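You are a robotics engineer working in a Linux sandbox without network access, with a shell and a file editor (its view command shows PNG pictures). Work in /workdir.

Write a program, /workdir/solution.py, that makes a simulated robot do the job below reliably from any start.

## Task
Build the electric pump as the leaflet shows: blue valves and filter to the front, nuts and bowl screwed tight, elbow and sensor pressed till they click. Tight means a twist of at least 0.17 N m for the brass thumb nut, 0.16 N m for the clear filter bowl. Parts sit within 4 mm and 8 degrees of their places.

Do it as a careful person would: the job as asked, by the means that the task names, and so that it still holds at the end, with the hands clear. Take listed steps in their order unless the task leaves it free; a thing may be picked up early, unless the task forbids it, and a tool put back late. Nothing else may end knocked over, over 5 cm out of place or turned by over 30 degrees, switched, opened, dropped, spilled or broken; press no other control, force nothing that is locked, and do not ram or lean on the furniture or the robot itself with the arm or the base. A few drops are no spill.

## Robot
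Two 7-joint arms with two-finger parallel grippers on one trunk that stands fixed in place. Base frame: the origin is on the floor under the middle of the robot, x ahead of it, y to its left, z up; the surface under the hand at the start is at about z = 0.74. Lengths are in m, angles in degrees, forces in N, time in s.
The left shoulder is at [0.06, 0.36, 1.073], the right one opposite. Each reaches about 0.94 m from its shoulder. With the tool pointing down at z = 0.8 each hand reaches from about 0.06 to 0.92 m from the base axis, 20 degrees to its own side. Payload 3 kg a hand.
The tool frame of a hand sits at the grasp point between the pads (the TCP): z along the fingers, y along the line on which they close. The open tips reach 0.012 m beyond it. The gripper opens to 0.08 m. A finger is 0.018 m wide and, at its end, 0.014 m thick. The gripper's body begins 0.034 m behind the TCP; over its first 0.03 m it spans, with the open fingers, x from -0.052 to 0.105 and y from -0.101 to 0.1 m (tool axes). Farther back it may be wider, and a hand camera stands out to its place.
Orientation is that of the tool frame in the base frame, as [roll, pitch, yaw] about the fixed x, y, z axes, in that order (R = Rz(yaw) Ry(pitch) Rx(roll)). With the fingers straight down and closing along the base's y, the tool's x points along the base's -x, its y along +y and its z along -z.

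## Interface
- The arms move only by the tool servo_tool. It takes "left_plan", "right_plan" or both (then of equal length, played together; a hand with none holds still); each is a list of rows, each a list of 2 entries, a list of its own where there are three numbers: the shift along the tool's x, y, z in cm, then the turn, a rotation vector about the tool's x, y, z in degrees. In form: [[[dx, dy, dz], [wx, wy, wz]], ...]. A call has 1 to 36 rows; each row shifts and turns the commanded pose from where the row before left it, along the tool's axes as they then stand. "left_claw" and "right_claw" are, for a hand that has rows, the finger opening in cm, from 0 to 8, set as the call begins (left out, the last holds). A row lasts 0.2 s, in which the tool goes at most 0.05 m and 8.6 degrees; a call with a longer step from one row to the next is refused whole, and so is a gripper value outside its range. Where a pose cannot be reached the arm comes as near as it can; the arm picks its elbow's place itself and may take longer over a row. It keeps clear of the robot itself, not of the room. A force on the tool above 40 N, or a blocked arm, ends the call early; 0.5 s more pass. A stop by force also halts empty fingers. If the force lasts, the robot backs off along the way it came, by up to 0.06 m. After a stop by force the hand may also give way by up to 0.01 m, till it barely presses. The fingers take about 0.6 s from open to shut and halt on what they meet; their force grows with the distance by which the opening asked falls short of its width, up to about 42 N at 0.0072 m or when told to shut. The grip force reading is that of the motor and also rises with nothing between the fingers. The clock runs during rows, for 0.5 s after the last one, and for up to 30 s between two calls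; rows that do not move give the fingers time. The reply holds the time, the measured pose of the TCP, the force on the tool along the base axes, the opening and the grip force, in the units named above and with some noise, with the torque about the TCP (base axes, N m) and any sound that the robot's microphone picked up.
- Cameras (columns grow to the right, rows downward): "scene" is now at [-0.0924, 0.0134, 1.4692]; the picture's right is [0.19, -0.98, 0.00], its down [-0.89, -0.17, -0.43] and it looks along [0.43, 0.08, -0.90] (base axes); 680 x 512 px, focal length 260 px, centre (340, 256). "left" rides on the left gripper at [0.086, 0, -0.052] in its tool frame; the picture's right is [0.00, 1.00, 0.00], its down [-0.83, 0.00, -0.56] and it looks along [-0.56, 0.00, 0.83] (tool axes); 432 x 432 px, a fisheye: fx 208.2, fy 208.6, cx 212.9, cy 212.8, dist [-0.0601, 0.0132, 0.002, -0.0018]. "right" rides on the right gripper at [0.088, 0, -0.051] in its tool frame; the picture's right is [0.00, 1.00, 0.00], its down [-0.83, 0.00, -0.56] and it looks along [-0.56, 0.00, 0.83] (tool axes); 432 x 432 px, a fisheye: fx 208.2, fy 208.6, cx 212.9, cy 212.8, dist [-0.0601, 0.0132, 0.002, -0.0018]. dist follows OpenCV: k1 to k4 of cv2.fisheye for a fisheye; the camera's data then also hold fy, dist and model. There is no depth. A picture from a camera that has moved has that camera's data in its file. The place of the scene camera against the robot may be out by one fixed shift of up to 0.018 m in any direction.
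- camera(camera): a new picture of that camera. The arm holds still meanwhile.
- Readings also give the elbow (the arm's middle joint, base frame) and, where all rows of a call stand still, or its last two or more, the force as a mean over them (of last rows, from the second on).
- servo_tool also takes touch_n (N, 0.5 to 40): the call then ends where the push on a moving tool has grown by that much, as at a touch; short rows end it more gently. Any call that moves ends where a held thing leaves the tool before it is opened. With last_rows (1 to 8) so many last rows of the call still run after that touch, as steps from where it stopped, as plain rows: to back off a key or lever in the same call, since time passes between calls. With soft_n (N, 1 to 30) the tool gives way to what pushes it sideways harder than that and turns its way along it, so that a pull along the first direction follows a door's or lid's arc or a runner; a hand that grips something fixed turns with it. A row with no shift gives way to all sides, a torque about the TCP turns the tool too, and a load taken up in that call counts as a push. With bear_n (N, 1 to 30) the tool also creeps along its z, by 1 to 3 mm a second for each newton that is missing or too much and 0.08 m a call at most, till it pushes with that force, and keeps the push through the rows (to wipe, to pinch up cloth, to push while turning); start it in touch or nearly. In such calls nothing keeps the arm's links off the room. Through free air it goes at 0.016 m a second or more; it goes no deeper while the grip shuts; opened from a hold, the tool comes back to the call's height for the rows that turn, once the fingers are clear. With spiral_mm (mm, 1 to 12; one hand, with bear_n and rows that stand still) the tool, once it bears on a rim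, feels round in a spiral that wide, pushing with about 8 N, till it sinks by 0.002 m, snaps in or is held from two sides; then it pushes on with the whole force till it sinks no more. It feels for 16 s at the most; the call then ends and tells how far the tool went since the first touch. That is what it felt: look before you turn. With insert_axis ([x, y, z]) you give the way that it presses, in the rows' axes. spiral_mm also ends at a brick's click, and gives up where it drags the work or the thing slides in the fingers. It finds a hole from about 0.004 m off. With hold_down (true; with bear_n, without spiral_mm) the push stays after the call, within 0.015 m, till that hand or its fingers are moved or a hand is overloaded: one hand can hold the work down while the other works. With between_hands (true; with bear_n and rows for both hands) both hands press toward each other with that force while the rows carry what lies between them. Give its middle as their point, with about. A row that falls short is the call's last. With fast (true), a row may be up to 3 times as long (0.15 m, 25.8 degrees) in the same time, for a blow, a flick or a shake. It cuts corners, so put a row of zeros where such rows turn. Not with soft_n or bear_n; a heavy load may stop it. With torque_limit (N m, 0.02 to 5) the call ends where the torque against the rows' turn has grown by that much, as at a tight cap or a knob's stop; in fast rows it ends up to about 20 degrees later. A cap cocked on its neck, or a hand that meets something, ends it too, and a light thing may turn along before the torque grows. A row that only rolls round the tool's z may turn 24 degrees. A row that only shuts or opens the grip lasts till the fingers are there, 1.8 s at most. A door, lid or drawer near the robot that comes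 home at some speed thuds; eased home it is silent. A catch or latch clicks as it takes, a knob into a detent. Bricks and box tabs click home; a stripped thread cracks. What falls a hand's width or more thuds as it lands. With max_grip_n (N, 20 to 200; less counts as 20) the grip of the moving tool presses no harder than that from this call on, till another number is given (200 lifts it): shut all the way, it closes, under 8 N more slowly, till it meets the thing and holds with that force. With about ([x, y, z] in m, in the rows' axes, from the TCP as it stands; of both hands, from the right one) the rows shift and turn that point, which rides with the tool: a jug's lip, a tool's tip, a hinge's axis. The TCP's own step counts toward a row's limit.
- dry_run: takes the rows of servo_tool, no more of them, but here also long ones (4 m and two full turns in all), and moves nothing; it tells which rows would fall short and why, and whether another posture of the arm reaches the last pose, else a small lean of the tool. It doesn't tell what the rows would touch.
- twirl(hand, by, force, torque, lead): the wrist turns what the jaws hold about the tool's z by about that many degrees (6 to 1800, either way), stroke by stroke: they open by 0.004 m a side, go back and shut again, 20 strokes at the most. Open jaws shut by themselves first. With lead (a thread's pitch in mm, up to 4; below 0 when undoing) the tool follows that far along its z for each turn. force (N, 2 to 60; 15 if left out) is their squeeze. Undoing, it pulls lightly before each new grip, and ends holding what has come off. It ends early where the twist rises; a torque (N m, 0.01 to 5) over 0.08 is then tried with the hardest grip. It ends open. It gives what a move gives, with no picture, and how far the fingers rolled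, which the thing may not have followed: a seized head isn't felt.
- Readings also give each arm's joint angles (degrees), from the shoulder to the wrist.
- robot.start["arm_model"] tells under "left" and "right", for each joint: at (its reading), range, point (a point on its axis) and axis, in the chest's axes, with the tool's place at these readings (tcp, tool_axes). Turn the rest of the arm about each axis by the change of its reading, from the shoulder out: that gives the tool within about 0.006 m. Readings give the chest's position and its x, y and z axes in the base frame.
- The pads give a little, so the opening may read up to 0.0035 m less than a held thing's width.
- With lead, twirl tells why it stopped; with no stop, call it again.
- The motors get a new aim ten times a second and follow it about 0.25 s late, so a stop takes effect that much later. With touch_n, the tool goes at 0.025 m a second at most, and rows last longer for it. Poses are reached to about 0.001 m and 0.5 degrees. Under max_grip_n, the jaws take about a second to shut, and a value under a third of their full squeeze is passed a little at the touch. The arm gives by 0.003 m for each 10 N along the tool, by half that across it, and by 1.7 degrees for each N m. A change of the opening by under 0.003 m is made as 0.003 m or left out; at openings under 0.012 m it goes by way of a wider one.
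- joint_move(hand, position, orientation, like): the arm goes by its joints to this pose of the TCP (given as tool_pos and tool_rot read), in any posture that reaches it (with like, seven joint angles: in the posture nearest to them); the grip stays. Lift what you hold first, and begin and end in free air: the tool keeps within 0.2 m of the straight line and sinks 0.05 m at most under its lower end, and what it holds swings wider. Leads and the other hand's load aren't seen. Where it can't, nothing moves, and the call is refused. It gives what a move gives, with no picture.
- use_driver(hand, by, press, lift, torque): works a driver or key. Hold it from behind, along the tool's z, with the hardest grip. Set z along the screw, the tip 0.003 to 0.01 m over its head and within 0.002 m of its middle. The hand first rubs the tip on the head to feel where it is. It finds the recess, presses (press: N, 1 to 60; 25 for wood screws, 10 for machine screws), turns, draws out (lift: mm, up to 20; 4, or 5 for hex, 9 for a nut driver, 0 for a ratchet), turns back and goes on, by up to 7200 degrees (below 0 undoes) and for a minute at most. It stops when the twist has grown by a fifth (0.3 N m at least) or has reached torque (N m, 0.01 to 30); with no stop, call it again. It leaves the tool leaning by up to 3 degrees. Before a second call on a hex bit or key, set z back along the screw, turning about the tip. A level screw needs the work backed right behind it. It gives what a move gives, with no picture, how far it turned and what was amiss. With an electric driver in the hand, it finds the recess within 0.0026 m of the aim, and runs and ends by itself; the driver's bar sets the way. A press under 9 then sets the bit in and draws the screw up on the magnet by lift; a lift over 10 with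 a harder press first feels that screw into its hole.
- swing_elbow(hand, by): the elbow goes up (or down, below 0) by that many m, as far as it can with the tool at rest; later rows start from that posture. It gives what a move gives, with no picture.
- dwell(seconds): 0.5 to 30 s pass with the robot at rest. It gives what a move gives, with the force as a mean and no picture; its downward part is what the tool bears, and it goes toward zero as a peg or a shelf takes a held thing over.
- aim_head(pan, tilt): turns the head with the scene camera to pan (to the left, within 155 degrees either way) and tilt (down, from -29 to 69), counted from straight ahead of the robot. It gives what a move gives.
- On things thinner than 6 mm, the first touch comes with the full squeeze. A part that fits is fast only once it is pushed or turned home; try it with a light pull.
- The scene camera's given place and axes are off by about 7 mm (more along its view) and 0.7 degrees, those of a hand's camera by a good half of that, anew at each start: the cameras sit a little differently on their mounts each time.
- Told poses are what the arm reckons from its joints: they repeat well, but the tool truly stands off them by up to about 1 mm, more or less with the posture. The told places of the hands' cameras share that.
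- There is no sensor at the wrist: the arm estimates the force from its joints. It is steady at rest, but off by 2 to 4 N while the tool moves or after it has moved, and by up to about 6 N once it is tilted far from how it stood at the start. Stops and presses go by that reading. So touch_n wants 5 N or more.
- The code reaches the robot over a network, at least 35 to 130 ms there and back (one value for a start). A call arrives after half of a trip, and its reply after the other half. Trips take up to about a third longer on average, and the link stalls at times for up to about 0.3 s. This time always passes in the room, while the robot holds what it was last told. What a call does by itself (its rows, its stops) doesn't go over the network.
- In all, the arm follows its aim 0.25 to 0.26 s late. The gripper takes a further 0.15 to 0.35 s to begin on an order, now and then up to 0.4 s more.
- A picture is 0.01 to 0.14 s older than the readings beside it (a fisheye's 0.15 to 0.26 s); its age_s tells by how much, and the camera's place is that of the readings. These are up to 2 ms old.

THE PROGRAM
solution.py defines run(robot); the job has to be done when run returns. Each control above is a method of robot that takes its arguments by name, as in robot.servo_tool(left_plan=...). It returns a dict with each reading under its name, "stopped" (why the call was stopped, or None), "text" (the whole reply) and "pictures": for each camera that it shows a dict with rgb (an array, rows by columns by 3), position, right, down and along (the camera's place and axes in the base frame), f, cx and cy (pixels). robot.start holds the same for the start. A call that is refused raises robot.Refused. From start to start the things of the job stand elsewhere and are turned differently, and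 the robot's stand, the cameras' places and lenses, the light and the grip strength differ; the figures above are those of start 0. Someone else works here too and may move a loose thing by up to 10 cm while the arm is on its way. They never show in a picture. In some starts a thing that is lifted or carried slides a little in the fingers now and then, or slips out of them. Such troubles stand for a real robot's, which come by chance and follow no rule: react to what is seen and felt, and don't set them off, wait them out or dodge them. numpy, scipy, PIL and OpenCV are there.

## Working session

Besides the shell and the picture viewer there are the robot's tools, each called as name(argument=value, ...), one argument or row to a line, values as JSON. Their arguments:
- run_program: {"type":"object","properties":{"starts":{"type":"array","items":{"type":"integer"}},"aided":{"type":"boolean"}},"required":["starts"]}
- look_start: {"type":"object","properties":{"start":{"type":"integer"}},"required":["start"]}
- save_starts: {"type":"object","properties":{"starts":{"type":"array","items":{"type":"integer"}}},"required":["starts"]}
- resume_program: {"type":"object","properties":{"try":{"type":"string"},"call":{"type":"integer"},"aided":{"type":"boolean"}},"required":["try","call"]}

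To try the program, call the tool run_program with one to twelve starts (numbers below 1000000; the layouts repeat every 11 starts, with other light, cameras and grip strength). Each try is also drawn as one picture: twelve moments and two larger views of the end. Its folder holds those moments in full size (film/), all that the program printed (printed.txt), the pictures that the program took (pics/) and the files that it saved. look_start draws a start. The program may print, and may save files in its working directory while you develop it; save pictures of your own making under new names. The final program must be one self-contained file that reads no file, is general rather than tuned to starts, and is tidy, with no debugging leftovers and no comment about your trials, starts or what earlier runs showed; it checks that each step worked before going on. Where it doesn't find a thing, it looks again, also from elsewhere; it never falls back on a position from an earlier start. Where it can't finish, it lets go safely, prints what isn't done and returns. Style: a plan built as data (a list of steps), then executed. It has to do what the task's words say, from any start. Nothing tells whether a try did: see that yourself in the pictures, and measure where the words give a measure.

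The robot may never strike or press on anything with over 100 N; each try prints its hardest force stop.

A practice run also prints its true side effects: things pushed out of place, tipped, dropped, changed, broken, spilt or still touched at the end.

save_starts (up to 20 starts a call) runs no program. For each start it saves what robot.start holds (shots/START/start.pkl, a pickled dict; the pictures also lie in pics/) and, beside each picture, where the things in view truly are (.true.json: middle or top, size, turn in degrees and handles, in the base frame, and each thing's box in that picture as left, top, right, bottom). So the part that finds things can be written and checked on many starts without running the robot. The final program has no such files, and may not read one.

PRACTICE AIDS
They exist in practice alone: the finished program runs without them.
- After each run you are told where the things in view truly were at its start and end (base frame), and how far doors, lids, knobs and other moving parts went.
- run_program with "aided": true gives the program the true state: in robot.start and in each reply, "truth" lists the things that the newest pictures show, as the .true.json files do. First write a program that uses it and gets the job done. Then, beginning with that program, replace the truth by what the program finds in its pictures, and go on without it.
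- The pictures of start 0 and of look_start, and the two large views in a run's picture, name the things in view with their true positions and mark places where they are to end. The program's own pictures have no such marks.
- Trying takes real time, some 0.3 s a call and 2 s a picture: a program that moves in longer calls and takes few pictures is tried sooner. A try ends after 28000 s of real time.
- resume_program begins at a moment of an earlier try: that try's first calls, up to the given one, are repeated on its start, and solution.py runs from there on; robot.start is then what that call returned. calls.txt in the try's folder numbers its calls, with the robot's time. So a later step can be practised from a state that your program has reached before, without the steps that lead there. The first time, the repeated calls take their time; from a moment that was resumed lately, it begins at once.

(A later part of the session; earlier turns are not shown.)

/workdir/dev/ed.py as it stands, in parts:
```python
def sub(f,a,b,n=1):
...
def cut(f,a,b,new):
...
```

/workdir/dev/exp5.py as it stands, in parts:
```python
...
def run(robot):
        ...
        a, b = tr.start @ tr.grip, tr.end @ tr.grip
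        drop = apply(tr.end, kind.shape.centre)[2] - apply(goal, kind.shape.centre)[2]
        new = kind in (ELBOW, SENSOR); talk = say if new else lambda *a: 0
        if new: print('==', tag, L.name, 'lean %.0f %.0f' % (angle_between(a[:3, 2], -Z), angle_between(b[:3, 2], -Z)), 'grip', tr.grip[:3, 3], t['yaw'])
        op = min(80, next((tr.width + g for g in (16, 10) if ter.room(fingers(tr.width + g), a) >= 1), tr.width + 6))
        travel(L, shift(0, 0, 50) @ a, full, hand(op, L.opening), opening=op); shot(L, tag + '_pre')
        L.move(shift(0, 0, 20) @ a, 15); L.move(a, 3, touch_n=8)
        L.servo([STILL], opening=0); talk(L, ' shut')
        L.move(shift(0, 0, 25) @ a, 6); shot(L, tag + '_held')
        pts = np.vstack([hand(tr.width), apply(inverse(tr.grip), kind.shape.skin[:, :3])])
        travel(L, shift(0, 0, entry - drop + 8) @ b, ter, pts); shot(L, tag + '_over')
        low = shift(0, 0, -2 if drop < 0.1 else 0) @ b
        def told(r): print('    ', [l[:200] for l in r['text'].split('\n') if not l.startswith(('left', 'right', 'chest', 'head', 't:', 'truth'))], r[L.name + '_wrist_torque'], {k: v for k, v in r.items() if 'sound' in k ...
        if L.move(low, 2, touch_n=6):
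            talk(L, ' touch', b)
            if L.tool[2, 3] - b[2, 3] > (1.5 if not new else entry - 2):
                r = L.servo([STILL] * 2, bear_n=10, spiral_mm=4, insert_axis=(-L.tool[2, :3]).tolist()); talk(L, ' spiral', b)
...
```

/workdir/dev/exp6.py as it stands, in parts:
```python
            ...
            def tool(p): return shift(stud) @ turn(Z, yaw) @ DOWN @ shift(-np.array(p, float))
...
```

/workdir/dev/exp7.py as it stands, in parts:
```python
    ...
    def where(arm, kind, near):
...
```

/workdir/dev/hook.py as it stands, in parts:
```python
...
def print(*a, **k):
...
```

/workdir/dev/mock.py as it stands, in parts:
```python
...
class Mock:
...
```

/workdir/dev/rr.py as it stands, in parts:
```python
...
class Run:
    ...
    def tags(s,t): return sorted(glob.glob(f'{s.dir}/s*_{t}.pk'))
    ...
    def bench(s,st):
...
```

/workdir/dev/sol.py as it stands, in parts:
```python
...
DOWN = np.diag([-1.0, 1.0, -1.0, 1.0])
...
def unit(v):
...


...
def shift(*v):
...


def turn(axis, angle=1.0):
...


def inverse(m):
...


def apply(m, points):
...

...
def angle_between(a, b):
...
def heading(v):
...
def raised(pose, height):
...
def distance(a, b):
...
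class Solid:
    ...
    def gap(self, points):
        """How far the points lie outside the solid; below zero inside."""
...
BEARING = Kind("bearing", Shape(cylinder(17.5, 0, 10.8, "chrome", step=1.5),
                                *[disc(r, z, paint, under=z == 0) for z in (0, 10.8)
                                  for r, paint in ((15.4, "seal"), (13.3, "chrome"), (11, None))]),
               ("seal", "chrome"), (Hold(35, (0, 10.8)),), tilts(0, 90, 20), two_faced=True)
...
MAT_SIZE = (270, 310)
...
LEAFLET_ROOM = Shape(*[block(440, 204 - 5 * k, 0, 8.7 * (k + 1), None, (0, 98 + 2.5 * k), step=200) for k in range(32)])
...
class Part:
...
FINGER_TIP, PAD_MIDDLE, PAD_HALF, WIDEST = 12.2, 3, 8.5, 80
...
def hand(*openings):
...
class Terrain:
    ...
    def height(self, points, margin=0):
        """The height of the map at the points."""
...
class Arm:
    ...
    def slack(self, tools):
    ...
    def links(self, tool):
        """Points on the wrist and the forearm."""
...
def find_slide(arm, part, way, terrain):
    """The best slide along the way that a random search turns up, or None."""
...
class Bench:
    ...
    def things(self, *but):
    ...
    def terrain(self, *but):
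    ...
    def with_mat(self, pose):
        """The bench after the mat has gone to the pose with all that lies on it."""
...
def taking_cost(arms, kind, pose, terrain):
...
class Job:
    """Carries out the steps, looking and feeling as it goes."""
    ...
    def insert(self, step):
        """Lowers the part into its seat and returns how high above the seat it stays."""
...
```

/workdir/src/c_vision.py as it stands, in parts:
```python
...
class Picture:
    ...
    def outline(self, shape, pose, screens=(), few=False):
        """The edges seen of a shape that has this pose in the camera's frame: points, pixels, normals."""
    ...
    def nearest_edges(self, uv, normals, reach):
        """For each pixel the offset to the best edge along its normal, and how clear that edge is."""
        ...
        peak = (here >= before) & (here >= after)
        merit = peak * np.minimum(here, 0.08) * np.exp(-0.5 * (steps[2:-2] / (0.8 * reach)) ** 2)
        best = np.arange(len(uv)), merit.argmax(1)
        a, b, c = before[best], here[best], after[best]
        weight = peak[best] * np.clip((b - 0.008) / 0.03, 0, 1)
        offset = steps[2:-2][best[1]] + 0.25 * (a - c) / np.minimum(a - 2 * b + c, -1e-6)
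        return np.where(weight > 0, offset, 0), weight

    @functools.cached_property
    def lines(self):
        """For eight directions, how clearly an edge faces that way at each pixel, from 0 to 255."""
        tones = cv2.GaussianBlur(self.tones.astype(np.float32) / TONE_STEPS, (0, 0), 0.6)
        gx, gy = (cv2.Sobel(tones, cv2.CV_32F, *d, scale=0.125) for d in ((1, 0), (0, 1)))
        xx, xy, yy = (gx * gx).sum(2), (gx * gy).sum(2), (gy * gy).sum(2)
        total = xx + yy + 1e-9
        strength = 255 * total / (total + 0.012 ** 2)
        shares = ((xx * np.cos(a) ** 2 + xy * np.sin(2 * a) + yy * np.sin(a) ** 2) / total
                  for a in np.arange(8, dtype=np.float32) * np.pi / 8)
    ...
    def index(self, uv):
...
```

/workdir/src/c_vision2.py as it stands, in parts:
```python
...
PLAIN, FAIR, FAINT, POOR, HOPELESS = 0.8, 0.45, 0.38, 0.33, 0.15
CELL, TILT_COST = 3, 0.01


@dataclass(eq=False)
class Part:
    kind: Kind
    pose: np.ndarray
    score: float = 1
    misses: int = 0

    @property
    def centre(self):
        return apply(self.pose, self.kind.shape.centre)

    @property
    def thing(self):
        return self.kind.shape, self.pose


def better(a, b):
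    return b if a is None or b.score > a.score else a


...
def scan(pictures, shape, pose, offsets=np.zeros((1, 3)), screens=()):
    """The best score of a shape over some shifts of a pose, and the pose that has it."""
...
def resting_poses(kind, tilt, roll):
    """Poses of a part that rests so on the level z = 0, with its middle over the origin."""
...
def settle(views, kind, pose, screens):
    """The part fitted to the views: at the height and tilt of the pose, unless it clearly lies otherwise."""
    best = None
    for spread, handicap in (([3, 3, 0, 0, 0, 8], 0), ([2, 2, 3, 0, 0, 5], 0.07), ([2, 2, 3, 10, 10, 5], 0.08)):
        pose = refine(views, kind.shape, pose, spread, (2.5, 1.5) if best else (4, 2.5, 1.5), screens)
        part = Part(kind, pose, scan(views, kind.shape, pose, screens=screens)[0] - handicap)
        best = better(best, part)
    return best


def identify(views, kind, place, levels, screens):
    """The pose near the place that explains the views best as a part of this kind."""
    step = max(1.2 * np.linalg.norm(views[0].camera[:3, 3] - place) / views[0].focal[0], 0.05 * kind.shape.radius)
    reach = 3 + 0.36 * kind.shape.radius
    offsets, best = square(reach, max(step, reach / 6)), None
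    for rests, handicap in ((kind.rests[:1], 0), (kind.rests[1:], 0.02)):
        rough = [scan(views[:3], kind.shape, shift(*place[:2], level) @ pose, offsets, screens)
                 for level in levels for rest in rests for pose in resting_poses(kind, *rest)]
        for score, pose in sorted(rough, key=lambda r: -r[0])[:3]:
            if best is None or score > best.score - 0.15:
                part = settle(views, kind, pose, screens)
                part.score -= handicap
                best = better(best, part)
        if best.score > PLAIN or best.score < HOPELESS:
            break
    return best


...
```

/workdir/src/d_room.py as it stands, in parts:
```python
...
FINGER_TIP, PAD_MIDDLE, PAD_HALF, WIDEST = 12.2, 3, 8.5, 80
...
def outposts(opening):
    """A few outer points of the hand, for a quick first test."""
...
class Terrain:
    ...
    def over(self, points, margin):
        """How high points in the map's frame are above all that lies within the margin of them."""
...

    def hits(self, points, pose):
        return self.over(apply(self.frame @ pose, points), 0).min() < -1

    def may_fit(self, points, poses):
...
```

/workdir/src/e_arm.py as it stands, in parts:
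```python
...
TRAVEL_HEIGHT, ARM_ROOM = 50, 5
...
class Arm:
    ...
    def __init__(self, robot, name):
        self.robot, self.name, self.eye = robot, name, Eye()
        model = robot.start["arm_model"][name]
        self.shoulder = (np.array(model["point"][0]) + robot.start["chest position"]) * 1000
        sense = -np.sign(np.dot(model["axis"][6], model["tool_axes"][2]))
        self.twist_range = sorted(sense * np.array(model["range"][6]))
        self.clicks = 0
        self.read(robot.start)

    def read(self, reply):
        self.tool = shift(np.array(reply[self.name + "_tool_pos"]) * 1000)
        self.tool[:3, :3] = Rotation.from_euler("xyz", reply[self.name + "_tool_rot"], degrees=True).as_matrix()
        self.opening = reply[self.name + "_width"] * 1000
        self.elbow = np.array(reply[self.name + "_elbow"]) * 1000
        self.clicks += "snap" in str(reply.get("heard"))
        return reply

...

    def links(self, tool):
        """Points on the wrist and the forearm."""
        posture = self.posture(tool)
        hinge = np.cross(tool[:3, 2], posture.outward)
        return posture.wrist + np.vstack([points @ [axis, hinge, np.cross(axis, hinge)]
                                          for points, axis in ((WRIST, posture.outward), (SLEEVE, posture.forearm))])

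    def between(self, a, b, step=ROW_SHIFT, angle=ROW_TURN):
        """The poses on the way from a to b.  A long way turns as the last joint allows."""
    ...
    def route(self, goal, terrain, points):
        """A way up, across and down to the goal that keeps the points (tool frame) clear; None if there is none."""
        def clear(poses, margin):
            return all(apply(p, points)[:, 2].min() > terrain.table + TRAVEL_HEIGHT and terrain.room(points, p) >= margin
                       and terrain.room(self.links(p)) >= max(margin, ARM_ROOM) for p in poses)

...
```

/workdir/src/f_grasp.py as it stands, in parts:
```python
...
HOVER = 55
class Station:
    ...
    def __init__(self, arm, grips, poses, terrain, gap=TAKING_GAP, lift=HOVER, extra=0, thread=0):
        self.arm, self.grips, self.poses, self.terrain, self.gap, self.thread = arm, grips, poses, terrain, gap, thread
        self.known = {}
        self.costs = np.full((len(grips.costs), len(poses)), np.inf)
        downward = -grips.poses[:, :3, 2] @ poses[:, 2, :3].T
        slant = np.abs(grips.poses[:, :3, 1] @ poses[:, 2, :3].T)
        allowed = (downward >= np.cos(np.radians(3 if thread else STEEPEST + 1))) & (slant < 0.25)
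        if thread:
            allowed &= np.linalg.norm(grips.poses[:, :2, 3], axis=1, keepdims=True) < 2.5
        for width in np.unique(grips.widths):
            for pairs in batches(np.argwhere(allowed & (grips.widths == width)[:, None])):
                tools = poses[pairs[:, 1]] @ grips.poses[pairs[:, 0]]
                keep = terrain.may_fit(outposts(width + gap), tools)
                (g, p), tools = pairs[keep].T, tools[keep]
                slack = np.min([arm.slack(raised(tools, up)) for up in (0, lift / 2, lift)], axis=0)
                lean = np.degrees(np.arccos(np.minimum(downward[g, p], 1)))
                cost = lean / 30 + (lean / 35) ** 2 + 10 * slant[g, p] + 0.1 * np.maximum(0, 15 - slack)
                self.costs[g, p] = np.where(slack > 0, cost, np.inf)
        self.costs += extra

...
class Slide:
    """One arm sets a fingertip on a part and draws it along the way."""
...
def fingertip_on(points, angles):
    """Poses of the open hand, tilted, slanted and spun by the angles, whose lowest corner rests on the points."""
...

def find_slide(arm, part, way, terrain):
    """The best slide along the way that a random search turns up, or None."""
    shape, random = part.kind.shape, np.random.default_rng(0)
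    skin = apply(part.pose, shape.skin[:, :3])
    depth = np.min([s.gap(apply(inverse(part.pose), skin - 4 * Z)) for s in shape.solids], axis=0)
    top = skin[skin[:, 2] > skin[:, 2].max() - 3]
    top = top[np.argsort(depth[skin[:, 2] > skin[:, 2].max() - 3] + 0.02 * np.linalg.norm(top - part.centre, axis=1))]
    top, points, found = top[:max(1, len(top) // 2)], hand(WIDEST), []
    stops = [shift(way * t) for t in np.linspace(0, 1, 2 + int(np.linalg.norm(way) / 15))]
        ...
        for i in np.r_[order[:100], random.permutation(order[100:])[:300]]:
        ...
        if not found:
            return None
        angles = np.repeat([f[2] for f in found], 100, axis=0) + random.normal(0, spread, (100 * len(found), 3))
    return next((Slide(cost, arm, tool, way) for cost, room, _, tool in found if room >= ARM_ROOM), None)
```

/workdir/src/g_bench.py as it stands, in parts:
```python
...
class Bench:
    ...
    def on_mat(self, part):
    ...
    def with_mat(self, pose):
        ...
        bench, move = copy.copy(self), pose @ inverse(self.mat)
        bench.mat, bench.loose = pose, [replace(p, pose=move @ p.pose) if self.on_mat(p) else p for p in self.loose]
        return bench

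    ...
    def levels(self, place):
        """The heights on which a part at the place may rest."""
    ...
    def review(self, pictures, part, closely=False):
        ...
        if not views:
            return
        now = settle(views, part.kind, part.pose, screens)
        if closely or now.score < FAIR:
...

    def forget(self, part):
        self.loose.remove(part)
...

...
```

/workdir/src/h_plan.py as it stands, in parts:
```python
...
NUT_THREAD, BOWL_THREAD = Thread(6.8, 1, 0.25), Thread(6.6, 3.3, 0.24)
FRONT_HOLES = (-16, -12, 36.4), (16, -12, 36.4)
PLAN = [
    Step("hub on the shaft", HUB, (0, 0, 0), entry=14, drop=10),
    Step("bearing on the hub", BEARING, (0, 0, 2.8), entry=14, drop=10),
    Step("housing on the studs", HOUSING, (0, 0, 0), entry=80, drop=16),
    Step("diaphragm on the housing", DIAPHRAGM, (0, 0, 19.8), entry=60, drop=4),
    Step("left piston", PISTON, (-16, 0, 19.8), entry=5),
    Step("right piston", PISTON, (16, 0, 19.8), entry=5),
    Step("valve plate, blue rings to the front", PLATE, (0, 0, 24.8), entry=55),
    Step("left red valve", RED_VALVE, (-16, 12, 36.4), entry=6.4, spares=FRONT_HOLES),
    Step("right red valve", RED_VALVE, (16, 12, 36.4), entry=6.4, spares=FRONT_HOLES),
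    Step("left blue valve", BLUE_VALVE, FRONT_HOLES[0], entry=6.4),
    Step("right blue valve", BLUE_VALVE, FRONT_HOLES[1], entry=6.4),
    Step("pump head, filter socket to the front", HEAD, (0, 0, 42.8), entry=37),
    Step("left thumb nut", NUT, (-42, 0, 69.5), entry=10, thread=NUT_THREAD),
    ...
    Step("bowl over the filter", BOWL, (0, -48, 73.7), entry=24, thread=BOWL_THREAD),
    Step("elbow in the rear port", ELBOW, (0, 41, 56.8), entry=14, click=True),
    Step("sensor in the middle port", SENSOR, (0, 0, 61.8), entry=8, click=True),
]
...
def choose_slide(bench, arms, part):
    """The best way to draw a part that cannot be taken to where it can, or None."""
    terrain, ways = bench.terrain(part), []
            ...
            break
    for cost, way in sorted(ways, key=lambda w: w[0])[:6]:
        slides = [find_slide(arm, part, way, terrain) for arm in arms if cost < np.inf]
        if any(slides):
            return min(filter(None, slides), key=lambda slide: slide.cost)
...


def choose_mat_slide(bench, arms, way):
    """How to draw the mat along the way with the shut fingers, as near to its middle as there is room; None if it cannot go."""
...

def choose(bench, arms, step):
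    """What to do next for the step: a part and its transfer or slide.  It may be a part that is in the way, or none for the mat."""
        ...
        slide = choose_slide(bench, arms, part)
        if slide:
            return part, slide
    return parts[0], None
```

View /workdir/runs/019_start420/film.png

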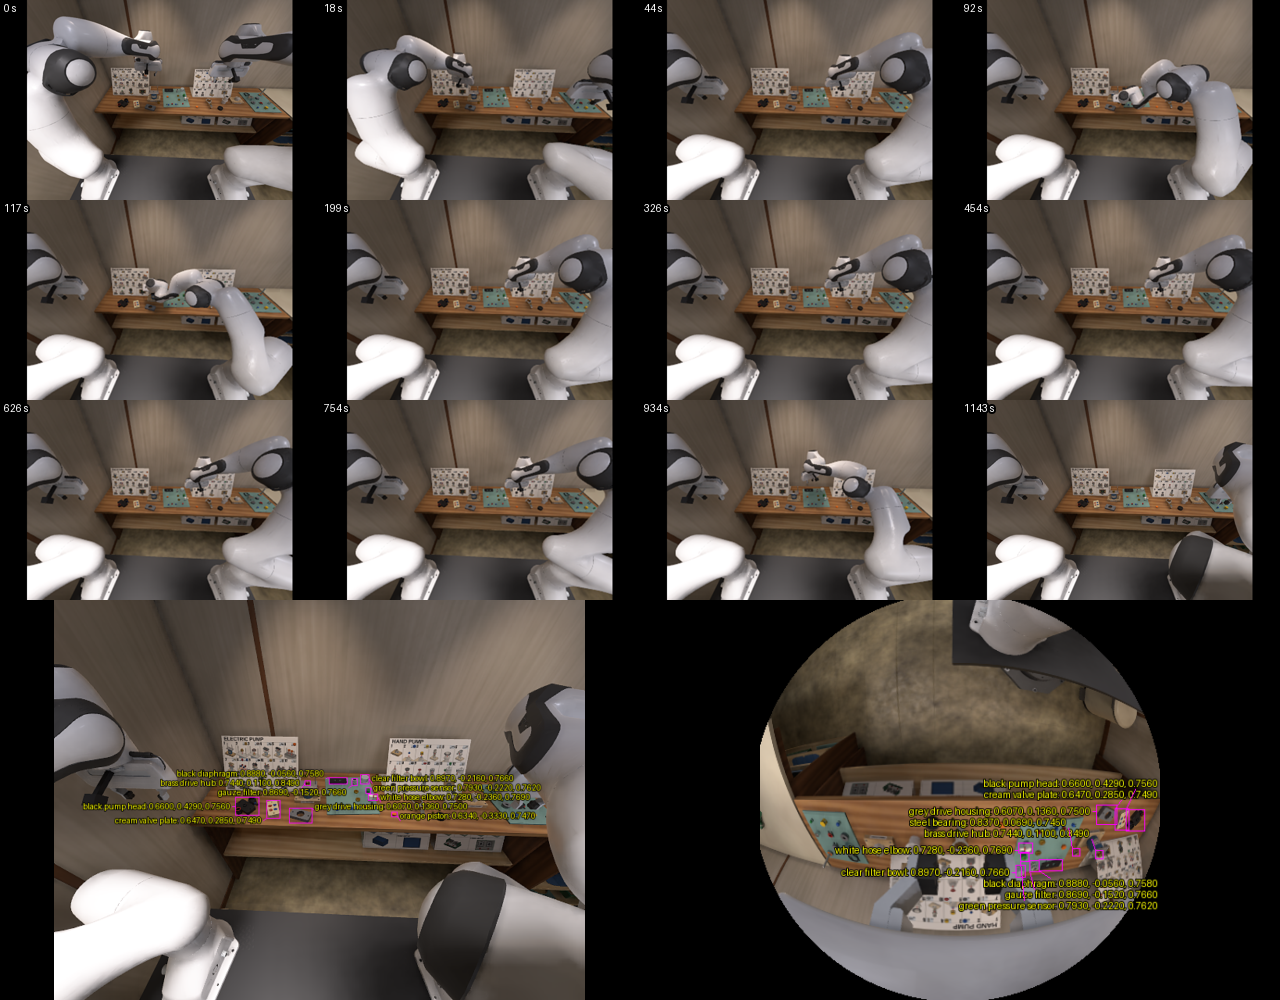

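```bash
cd /workdir/dev; export OMP_NUM_THREADS=1 OPENBLAS_NUM_THREADS=1; cat > /tmp/d.py <<'E'
import sys; sys.path.insert(0,'/workdir/dev')
from rr import *
import mock, multiprocessing as mp
from scipy.optimize import differential_evolution as de
r=Run('019_start420'); b0=r.bench(r.tags('step')[1]); job=Job(mock.Mock(0)); arms=job.arms
b=b0.with_mat(shift(50*b0.pump[:3,0])@b0.mat)
part=next(p for p in b.loose if p.kind is BEARING); I=inverse(b.pump)
T=b.terrain(part)
def cell(a):
    x,y=a; c=apply(b.pump,(x,y,0)); way=(c-part.centre)*(1,1,0); pose=shift(way)@part.pose
    if np.ptp(T.height(apply(pose,BEARING.shape.corners),1))>1 or T.height(c[None])[0]>745: return '   .   '
    t=taking_cost(arms,BEARING,pose,T)
    s=[find_slide(arm,Part(BEARING,pose),np.zeros(3),T) for arm in arms] if t==np.inf and y<135 else []
    return ('%2.0f'%t if t<np.inf else ' x')+' '+''.join(n if q else '-' for n,q in zip('LR',s)).ljust(2)+'  '
xs=range(42,140,14); ys=range(107,-40,-14)
with mp.Pool(2) as P: C=P.map(cell,[(x,y) for y in ys for x in xs])
print('     '+''.join('%-7d'%x for x in xs))
for i,y in enumerate(ys): print('%3d'%y,''.join(C[i*len(xs):(i+1)*len(xs)]))
# exact clearance
solids=[(s,inverse(pose)) for shape,pose in b.things(part)+[(LEAFLET_ROOM,p) for p in b.leaflets[:1]] for s in shape.solids if np.linalg.norm(apply(pose,s.centre)-part.centre)<s.radius+260 and s.radius<200]
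def clear(pts):
    out=pts[:,2].min()-T.table
    for s,Iv in solids:
        q=apply(Iv,pts); q=q[np.linalg.norm(q-s.centre,axis=1)<s.radius+15]
        if len(q): out=min(out,s.gap(q).min())
    return out
def solve(a):
    arm=arms[a[0]]; rad=a[1]
    def parts(x):
        op=x[4]; tool=np.eye(4); tool[:3,:3]=Rotation.from_euler('yxz',x[:3],degrees=True).as_matrix()@DOWN[:3,:3]
        cs=np.array([(u,v*(op/2+13),FINGER_TIP) for u in (-8,8) for v in (-1,1)]); low=cs[(cs@tool[2,:3]).argmin()]
        tool[:3,3]=part.centre+Z*5.4+rad*np.array([np.cos(x[3]),np.sin(x[3]),0])-tool[:3,:3]@low
        return arm.slack(tool),clear(apply(tool,hand(op)[::2])),clear(arm.links(tool)),tool
    f=lambda x:-min(parts(x)[0]+4,*parts(x)[1:3])
    def f(x):
        p=parts(x); return -min(p[0]+4,p[1],p[2])
    res=de(f,[(-70,70),(-50,50),(0,360),(0,6.3),(0,80)],seed=1,maxiter=60,popsize=14,polish=False,tol=0)
    p=parts(res.x); return arm.name,rad,res.x.round(1),np.round(p[:3],1),round(angle_between(p[3][:3,2],-Z))
with mp.Pool(2) as P:
    for o in P.map(solve,[(0,14),(1,14),(0,8),(1,8)]): print(o)
E
time python3 -W ignore /tmp/d.py
```

```text
     42     56     70     84     98     112    126    
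107  x --   x --   x -R   x LR   x LR   7        .   
 93  x --   x LR   x LR   x LR   7      6      8     
 79  x L-   x LR   x LR   6      6      5      6     
 65  x LR   x LR   x LR   x LR   5      4      5     
 51    .      .      .      .    4      4      4     
 37    .      .      .      .    4      3      3     
 23    .      .      .      .    4      3      3     
  9    .      .      .      .    4      3      2     
 -5    .      .      .      .    4      3      2     
-19    .      .      .      .    4      3      2     
-33    .      .      .      .    4      2      2     
('left', 14, array([  2.7, -38.7, 125.4,   4. ,  73.5]), array([7.2, 5.6, 5.6]), 39)
('right', 14, array([ 61.2, -13.6, 264.5,   4.2,  78.5]), array([ 3.3,  7.3, 35.4]), 62)
('left', 8, array([-13.2, -19.2,   5.5,   2.9,  79.4]), array([9.9, 5.3, 4.9]), 23)
('right', 8, array([ 61.6, -15.2, 255.7,   4.1,  49.3]), array([1.5, 5.2, 8.5]), 63)
real	2m38.768s
user	4m56.270s
sys	0m9.147s
```

```bash
cd /workdir; python3 - <<'E'
import sys; sys.path.insert(0,'/workdir/dev')
from ed import *
# ---- vision
sub('src/c_vision.py','''    @functools.cached_property
    def lines(self):''','''    def sharpness(self, shape, pose, screens):
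        """The share of the shape's edges that lie right on edges of the picture."""
        _, uv, normals = self.outline(shape, inverse(self.camera) @ pose, screens)
        if len(uv) < 8:
            return 0
        offset, weight = self.nearest_edges(uv, normals, 2)
        return np.mean(weight * np.exp(-offset ** 2))

    @functools.cached_property
    def lines(self):''')
f='src/c_vision2.py'
sub(f,'''class Part:
    kind: Kind
    pose: np.ndarray
    score: float = 1
    misses: int = 0

''','''class Part:
    """A part as it was seen.  The score tells that it is there, the merit which of two poses is the right one."""
    kind: Kind
    pose: np.ndarray
    score: float = 1
    sharpness: float = 0
    views: list = field(default_factory=list)
    misses: int = 0

    @property
    def merit(self):
        return self.score + 0.65 * self.sharpness

''')
sub(f,'b.score > a.score else a','b.merit > a.merit else a')
sub(f,'''([2, 2, 3, 0, 0, 5], 0.07), ([2, 2, 3, 10, 10, 5], 0.08)):''','''([2, 2, 3, 0, 0, 5], 0.1), ([2, 2, 3, 10, 10, 5], 0.11)):''')
sub(f,'''        part = Part(kind, pose, scan(views, kind.shape, pose, screens=screens)[0] - handicap)
        best = better(best, part)
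''','''        score = scan(views, kind.shape, pose, screens=screens)[0]
        sharpness = np.mean([p.sharpness(kind.shape, pose, screens) for p in views])
        best = better(best, Part(kind, pose, score - handicap, sharpness))
''')
cut(f,'''    for rests, handicap in ((kind.rests[:1], 0)''','''        if best.score > PLAIN or''','''    for rests in (kind.rests[:1], [rest for rest in kind.rests[1:] if len(levels) > 1 or not 0 < rest[0] <= PROPPED]):
        rough = []
        for level, rest in itertools.product(levels, rests):
            scans = [scan(views[:4], kind.shape, shift(*place[:2], level) @ pose, offsets, screens) for pose in resting_poses(kind, *rest)]
            handicap = 0.03 * min(kind.rests.index(rest), 2)
            rough += [(score, handicap, pose) for score, pose in sorted(scans, key=lambda r: -r[0])[:3 if len(rests) == 1 else 2]]
        for score, handicap, pose in sorted(rough, key=lambda r: r[1] - r[0])[:5]:
            if best is None or score > best.score - 0.12:
                part = settle(views, kind, pose, screens)
                best = better(best, replace(part, score=part.score - handicap))
''')
sub(f,'CELL, TILT_COST = 3, 0.01\n','''CELL, TILT_COST = 3, 0.01
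# A part rests at a tilt as slight as this only where an edge props it up.
PROPPED = 30
''')
f='src/g_bench.py'
sub(f,'[replace(p, pose=move @ p.pose) if','[replace(p, pose=move @ p.pose, views=[]) if')
cut(f,'''        now = settle(views, part.kind, part.pose, screens)''','''    def forget(self''','''        now = self.match_again(views, part, screens, closely)
        if closely and part.views and now.score > POOR and np.linalg.norm((now.centre - part.centre)[:2]) < 7:
            views += part.views[:4]
            now = self.match_again(views, now, screens, closely)
        rivals = {p.kind for p in self.loose if p.kind.paints == part.kind.paints} - {part.kind} if closely else ()
        for kind in rivals:
            if identify(views, kind, part.centre, self.levels(part.centre), screens).merit > now.merit + 0.07:
                self.loose = [p for p in self.loose if p.kind is not kind or p.score > PLAIN]
                now.score = 0
        if now.score < POOR:
            self.forget(part)
        elif closely or len(views) > 1:
            part.pose, part.score, part.views = now.pose, now.score, views * closely

    def match_again(self, views, part, screens, thoroughly):
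        """The part fitted to the views as it lay; tried in all the ways in which it can lie if that fits badly, or if so asked."""
        now = settle(views, part.kind, part.pose, screens)
        if thoroughly or now.score < FAIR:
            anew = identify(views, part.kind, part.centre, self.levels(part.centre), screens)
            return anew if anew.merit > now.merit - 0.08 else now
        return now

''')
# ---- terrain, route
sub('src/d_room.py','''    def hits(self, points, pose):''','''    def keeps(self, margin, points, pose=np.eye(4)):
        """Which of the points keep the margin."""
        return self.over(apply(self.frame @ pose, points), margin) >= margin

    def hits(self, points, pose):''')
f='src/e_arm.py'
sub(f,'''        self.clicks = 0
''','''        self.latched, self.setbacks = False, []
''')
sub(f,'''        self.clicks += "snap" in str(reply.get("heard"))
''','''        snap, pop = (str(reply.get("heard")).rfind(sound) for sound in ("snap", "pop"))
        self.latched = self.latched if snap == pop else snap > pop
''')
sub(f,'''    def links(self, tool):''','''    def unease(self, tools, slack):
        """The cost of tool poses near the joints' limits, and of those like one with which something has gone wrong."""
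        alike = [(np.linalg.norm(tools[:, :3, 3] - p[:3, 3], axis=1) < 25) & ((tools[:, :3, :3] * p[:3, :3]).sum((1, 2)) > 2.7)
                 for p in self.setbacks]
        return np.where(slack > 0, 0.1 * np.maximum(0, 15 - slack) + 2 * np.sum(alike, axis=0), np.inf)

    def links(self, tool):''')
cut(f,'''        def clear(poses, margin):''','''        return None
@@@''','') if False else None
s=open('/workdir/'+f).read(); i=s.index('        def clear(poses, margin):')
s=s[:i]+'''        def clear(poses, margin, points=points):
            return all(apply(p, points)[:, 2].min() > terrain.table + TRAVEL_HEIGHT and terrain.keeps(margin, points, p).all()
                       and terrain.keeps(max(margin, ARM_ROOM), self.links(p)).all() for p in poses)

        def exits(pose, margin):
            """Places straight above the pose, each with the next clear place from there, which lies nearer by a wall."""
            column = np.array([raised(pose, lift) for lift in range(0, 300, 15)])
            column = column[np.minimum.accumulate(self.slack(column)) > floor]
            roomy = points[terrain.keeps(margin, points, column[-1])]
            for corner in column if len(roomy) else ():
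                ahead = itertools.takewhile(lambda p: clear([p], margin, roomy), (shift(-x * X) @ corner for x in range(0, 60, 8)))
                yield from itertools.islice(((corner, p) for p in ahead if clear([p], margin)), 1)

        start = self.tool
        floor = min(0, self.slack(start), self.slack(goal)) - 2
        toward = unit(((start + goal)[:3, 3] / 2 - self.shoulder) * (1, 1, 0))
        for margin in (14, 8, 5, 2):
            ends = [list(exits(pose, margin)) for pose in (start, goal)]
            for detour, level in itertools.product((False, True), np.arange(780, 1150, 25)) if all(ends) else ():
                (up, first), (down, last) = (min(end, key=lambda pair: abs(pair[0][2, 3] - level)) for end in ends)
                stops = [first, last]
                if detour:
                    middle = self.between(first, last, 15)
                    spin = turn(Z, heading(-middle[len(middle) // 2][:3, 0]))
                    stops.insert(1, shift(*(self.shoulder + 540 * toward)[:2], level) @ spin @ DOWN)
                pairs = list(zip(stops, stops[1:]))
                legs = [self.between(start, up, 25), *(self.between(a, b) for a, b in pairs), self.between(down, goal, 25)]
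                if (self.slack(np.vstack(legs)).min() > floor and clear(np.vstack(legs[1:-1]), margin)
                        and all(clear(self.between(a, b, margin + 2, margin / 3), margin) for a, b in pairs)):
                    legs[1:1] = [self.between(up, first, 15)] * (distance(up, first) > 1)
                    legs[-1:-1] = [self.between(last, down, 15)] * (distance(last, down) > 1)
                    return [pose for leg in legs for pose in leg + leg[-1:] * (len(leg) > 1)]
        return None
'''
open('/workdir/'+f,'w').write(s)
f='src/f_grasp.py'
sub(f,'''                cost = lean / 30 + (lean / 35) ** 2 + 10 * slant[g, p] + 0.1 * np.maximum(0, 15 - slack)
                self.costs[g, p] = np.where(slack > 0, cost, np.inf)
''','''                self.costs[g, p] = lean / 30 + (lean / 35) ** 2 + 10 * slant[g, p] + arm.unease(tools, slack)
''')
s=open('/workdir/'+f).read(); i=s.index('def find_slide(')
s=s[:i]+'''def touch_points(part, way):
    """The points on top of a part on which a fingertip may draw it, and the one at which it would be least apt to tip."""
    shape = part.kind.shape
    skin = apply(part.pose, shape.skin[:, :3])
    top = skin[skin[:, 2] > skin[:, 2].max() - 3]
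    depth = np.min([s.gap(apply(inverse(part.pose), top - 4 * Z)) for s in shape.solids], axis=0)
    foot = np.ptp(skin[skin[:, 2] < skin[:, 2].min() + 1] @ unit(way)) / 2
    behind = np.clip(0.6 * np.ptp(skin[:, 2]) - 0.7 * foot, 0, 0.55 * foot)
    return top[depth <= np.median(depth) + 0.1], part.centre - behind * unit(way)


def find_slide(arm, part, way, terrain):
    """The best slide along the way that a random search turns up, or None."""
    top, ideal = touch_points(part, way)
    random, points, found = np.random.default_rng(0), hand(WIDEST), []
    stops = [shift(way * t) for t in np.linspace(0, 1, 2 + int(np.linalg.norm(way) / 15))]
    tries = np.c_[random.uniform((-60, -45, 0), (60, 45, 360), (30000, 3)), top[random.integers(len(top), size=30000)]]
    for spread in (6, 4, 3, 2, 1, 0):
        tools = fingertip_on(tries[:, 3:], tries[:, :3])
        slack = np.min([arm.slack(move @ tools) for move in (stops[0], stops[-1], shift(0, 0, HOVER))], axis=0)
        costs = (np.hypot(*tries.T[:2]) / 12 + arm.unease(tools, slack)
                 + 5 * np.linalg.norm((tries[:, 3:] - ideal)[:, :2], axis=1) / part.kind.shape.radius)
        order = np.argsort(costs)[:np.isfinite(costs).sum()]
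        for move in (stops[0], stops[-1]):
            order = order[terrain.may_fit(outposts(WIDEST), move @ tools[order])]
        for i in np.r_[order[:60], random.permutation(order[60:])[:240]]:
            bodies = [(apply(move @ tools[i], points), arm.links(move @ tools[i])) for move in stops]
            crowding = sum((~terrain.keeps(3, a)).sum() + (~terrain.keeps(ARM_ROOM, b)).sum() for a, b in bodies)
            room = 3 if crowding else min(min(terrain.room(a) + 2, terrain.room(b)) for a, b in bodies)
            found.append((costs[i] + 60 / room + 3 * np.sqrt(crowding), crowding, tries[i], tools[i]))
        found = sorted(found, key=lambda f: f[0])[:20]
        if not found:
            return None
        tries = np.repeat([f[2] for f in found], 60, axis=0) + random.normal(0, spread, (60 * len(found), 6))
        tries[:, 3:] = top[np.linalg.norm(tries[:, None, 3:] - top, axis=2).argmin(1)]
    return next((Slide(cost, arm, tool, way) for cost, crowding, _, tool in found if not crowding), None)
'''
open('/workdir/'+f,'w').write(s)
# ---- plan
f='src/h_plan.py'
sub(f,'FRONT_HOLES = (-16, -12, 36.4), (16, -12, 36.4)','FRONT_HOLES = (-16, -12, 36.7), (16, -12, 36.7)')
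for a,b in (('(0, 0, 2.8), entry=14','(0, 0, 3.5), entry=13.3'),('(-16, 0, 19.8), entry=5','(-16, 0, 20.6), entry=4.2'),('(16, 0, 19.8), entry=5','(16, 0, 20.6), entry=4.2'),
            ('(0, 0, 24.8)','(0, 0, 25)'),('(-16, 12, 36.4)','(-16, 12, 36.7)'),('(16, 12, 36.4)','(16, 12, 36.7)'),('(0, 0, 42.8)','(0, 0, 43.2)'),('(0, 41, 56.8)','(0, 41, 57.3)'),('(0, 0, 61.8), entry=8','(0, 0, 62.8), entry=7.5')):
    sub(f,a,b)
sub(f,'''    """The best way to draw a part that cannot be taken to where it can, or None."""''','''    """The best way to draw a part that cannot be taken to where it can, or else a stretch of that way; None if there is none."""''')
sub(f,'''    for cost, way in sorted(ways, key=lambda w: w[0])[:6]:
        slides = [find_slide(arm, part, way, terrain) for arm in arms if cost < np.inf]
''','''    ways = [way for cost, way in sorted(ways, key=lambda w: w[0])[:4] if cost < np.inf]
    for way in ways + [length * unit(way) for length in (30, 16) for way in ways[:3] if np.linalg.norm(way) > length + 5]:
        slides = [find_slide(arm, part, way, terrain) for arm in arms]
''')
sub(f,'''def choose(bench, arms, step):''','''def choose_push(bench, arms, part):
    """How to move the mat away from a part that lies hemmed in beside it, or None."""
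    offset = apply(inverse(bench.mat), part.centre)[:2]
    side = np.argmax(np.abs(offset) - np.divide(MAT_SIZE, 2))
    way = -45 * np.sign(offset[side]) * bench.mat[:3, side]
    after = bench.with_mat(shift(way) @ bench.mat)
    if taking_cost(arms, part.kind, part.pose, after.terrain(part)) < np.inf or choose_slide(after, arms, part):
        return choose_mat_slide(bench, arms, way)
    return None


def choose(bench, arms, step):''')
sub(f,'''        if slide:
            return part, slide
''','''        if slide:
            return part, slide
        push = not bench.on_mat(part) and choose_push(bench, arms, part)
        if push:
            return None, push
''')
E
python3 build.py --lib; grep -n "def cut" -A8 dev/ed.py; sed -n '/^def identify/,/^def see_held/p' src/c_vision2.py
```

```text
3:def cut(f,a,b,new):
4-    "replace from marker a up to (not including) marker b; b=None: to the end"
5-    f='/workdir/'+f; s=open(f).read(); i=s.index(a); j=len(s) if b is None else s.index(b,i+1); open(f,'w').write(s[:i]+new+s[j:])
def identify(views, kind, place, levels, screens):
    """The pose near the place that explains the views best as a part of this kind."""
    step = max(1.2 * np.linalg.norm(views[0].camera[:3, 3] - place) / views[0].focal[0], 0.05 * kind.shape.radius)
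    reach = 3 + 0.36 * kind.shape.radius
    offsets, best = square(reach, max(step, reach / 6)), None
    for rests in (kind.rests[:1], [rest for rest in kind.rests[1:] if len(levels) > 1 or not 0 < rest[0] <= PROPPED]):
        rough = []
        for level, rest in itertools.product(levels, rests):
            scans = [scan(views[:4], kind.shape, shift(*place[:2], level) @ pose, offsets, screens) for pose in resting_poses(kind, *rest)]
            handicap = 0.03 * min(kind.rests.index(rest), 2)
            rough += [(score, handicap, pose) for score, pose in sorted(scans, key=lambda r: -r[0])[:3 if len(rests) == 1 else 2]]
        for score, handicap, pose in sorted(rough, key=lambda r: r[1] - r[0])[:5]:
            if best is None or score > best.score - 0.12:
                part = settle(views, kind, pose, screens)
                best = better(best, replace(part, score=part.score - handicap))
        if best.score > PLAIN or best.score < HOPELESS:
            break
    return best


def see_held(picture, kind, held):
```

```bash
cd /workdir && wc -l src/*.py
```

```text
   253 src/a_geometry.py
   156 src/b_models.py
   267 src/c_vision.py
   180 src/c_vision2.py
   121 src/d_room.py
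   157 src/e_arm.py
   195 src/f_grasp.py
   145 src/g_bench.py
   204 src/h_plan.py
   492 src/i_job.py
  2170 total
```

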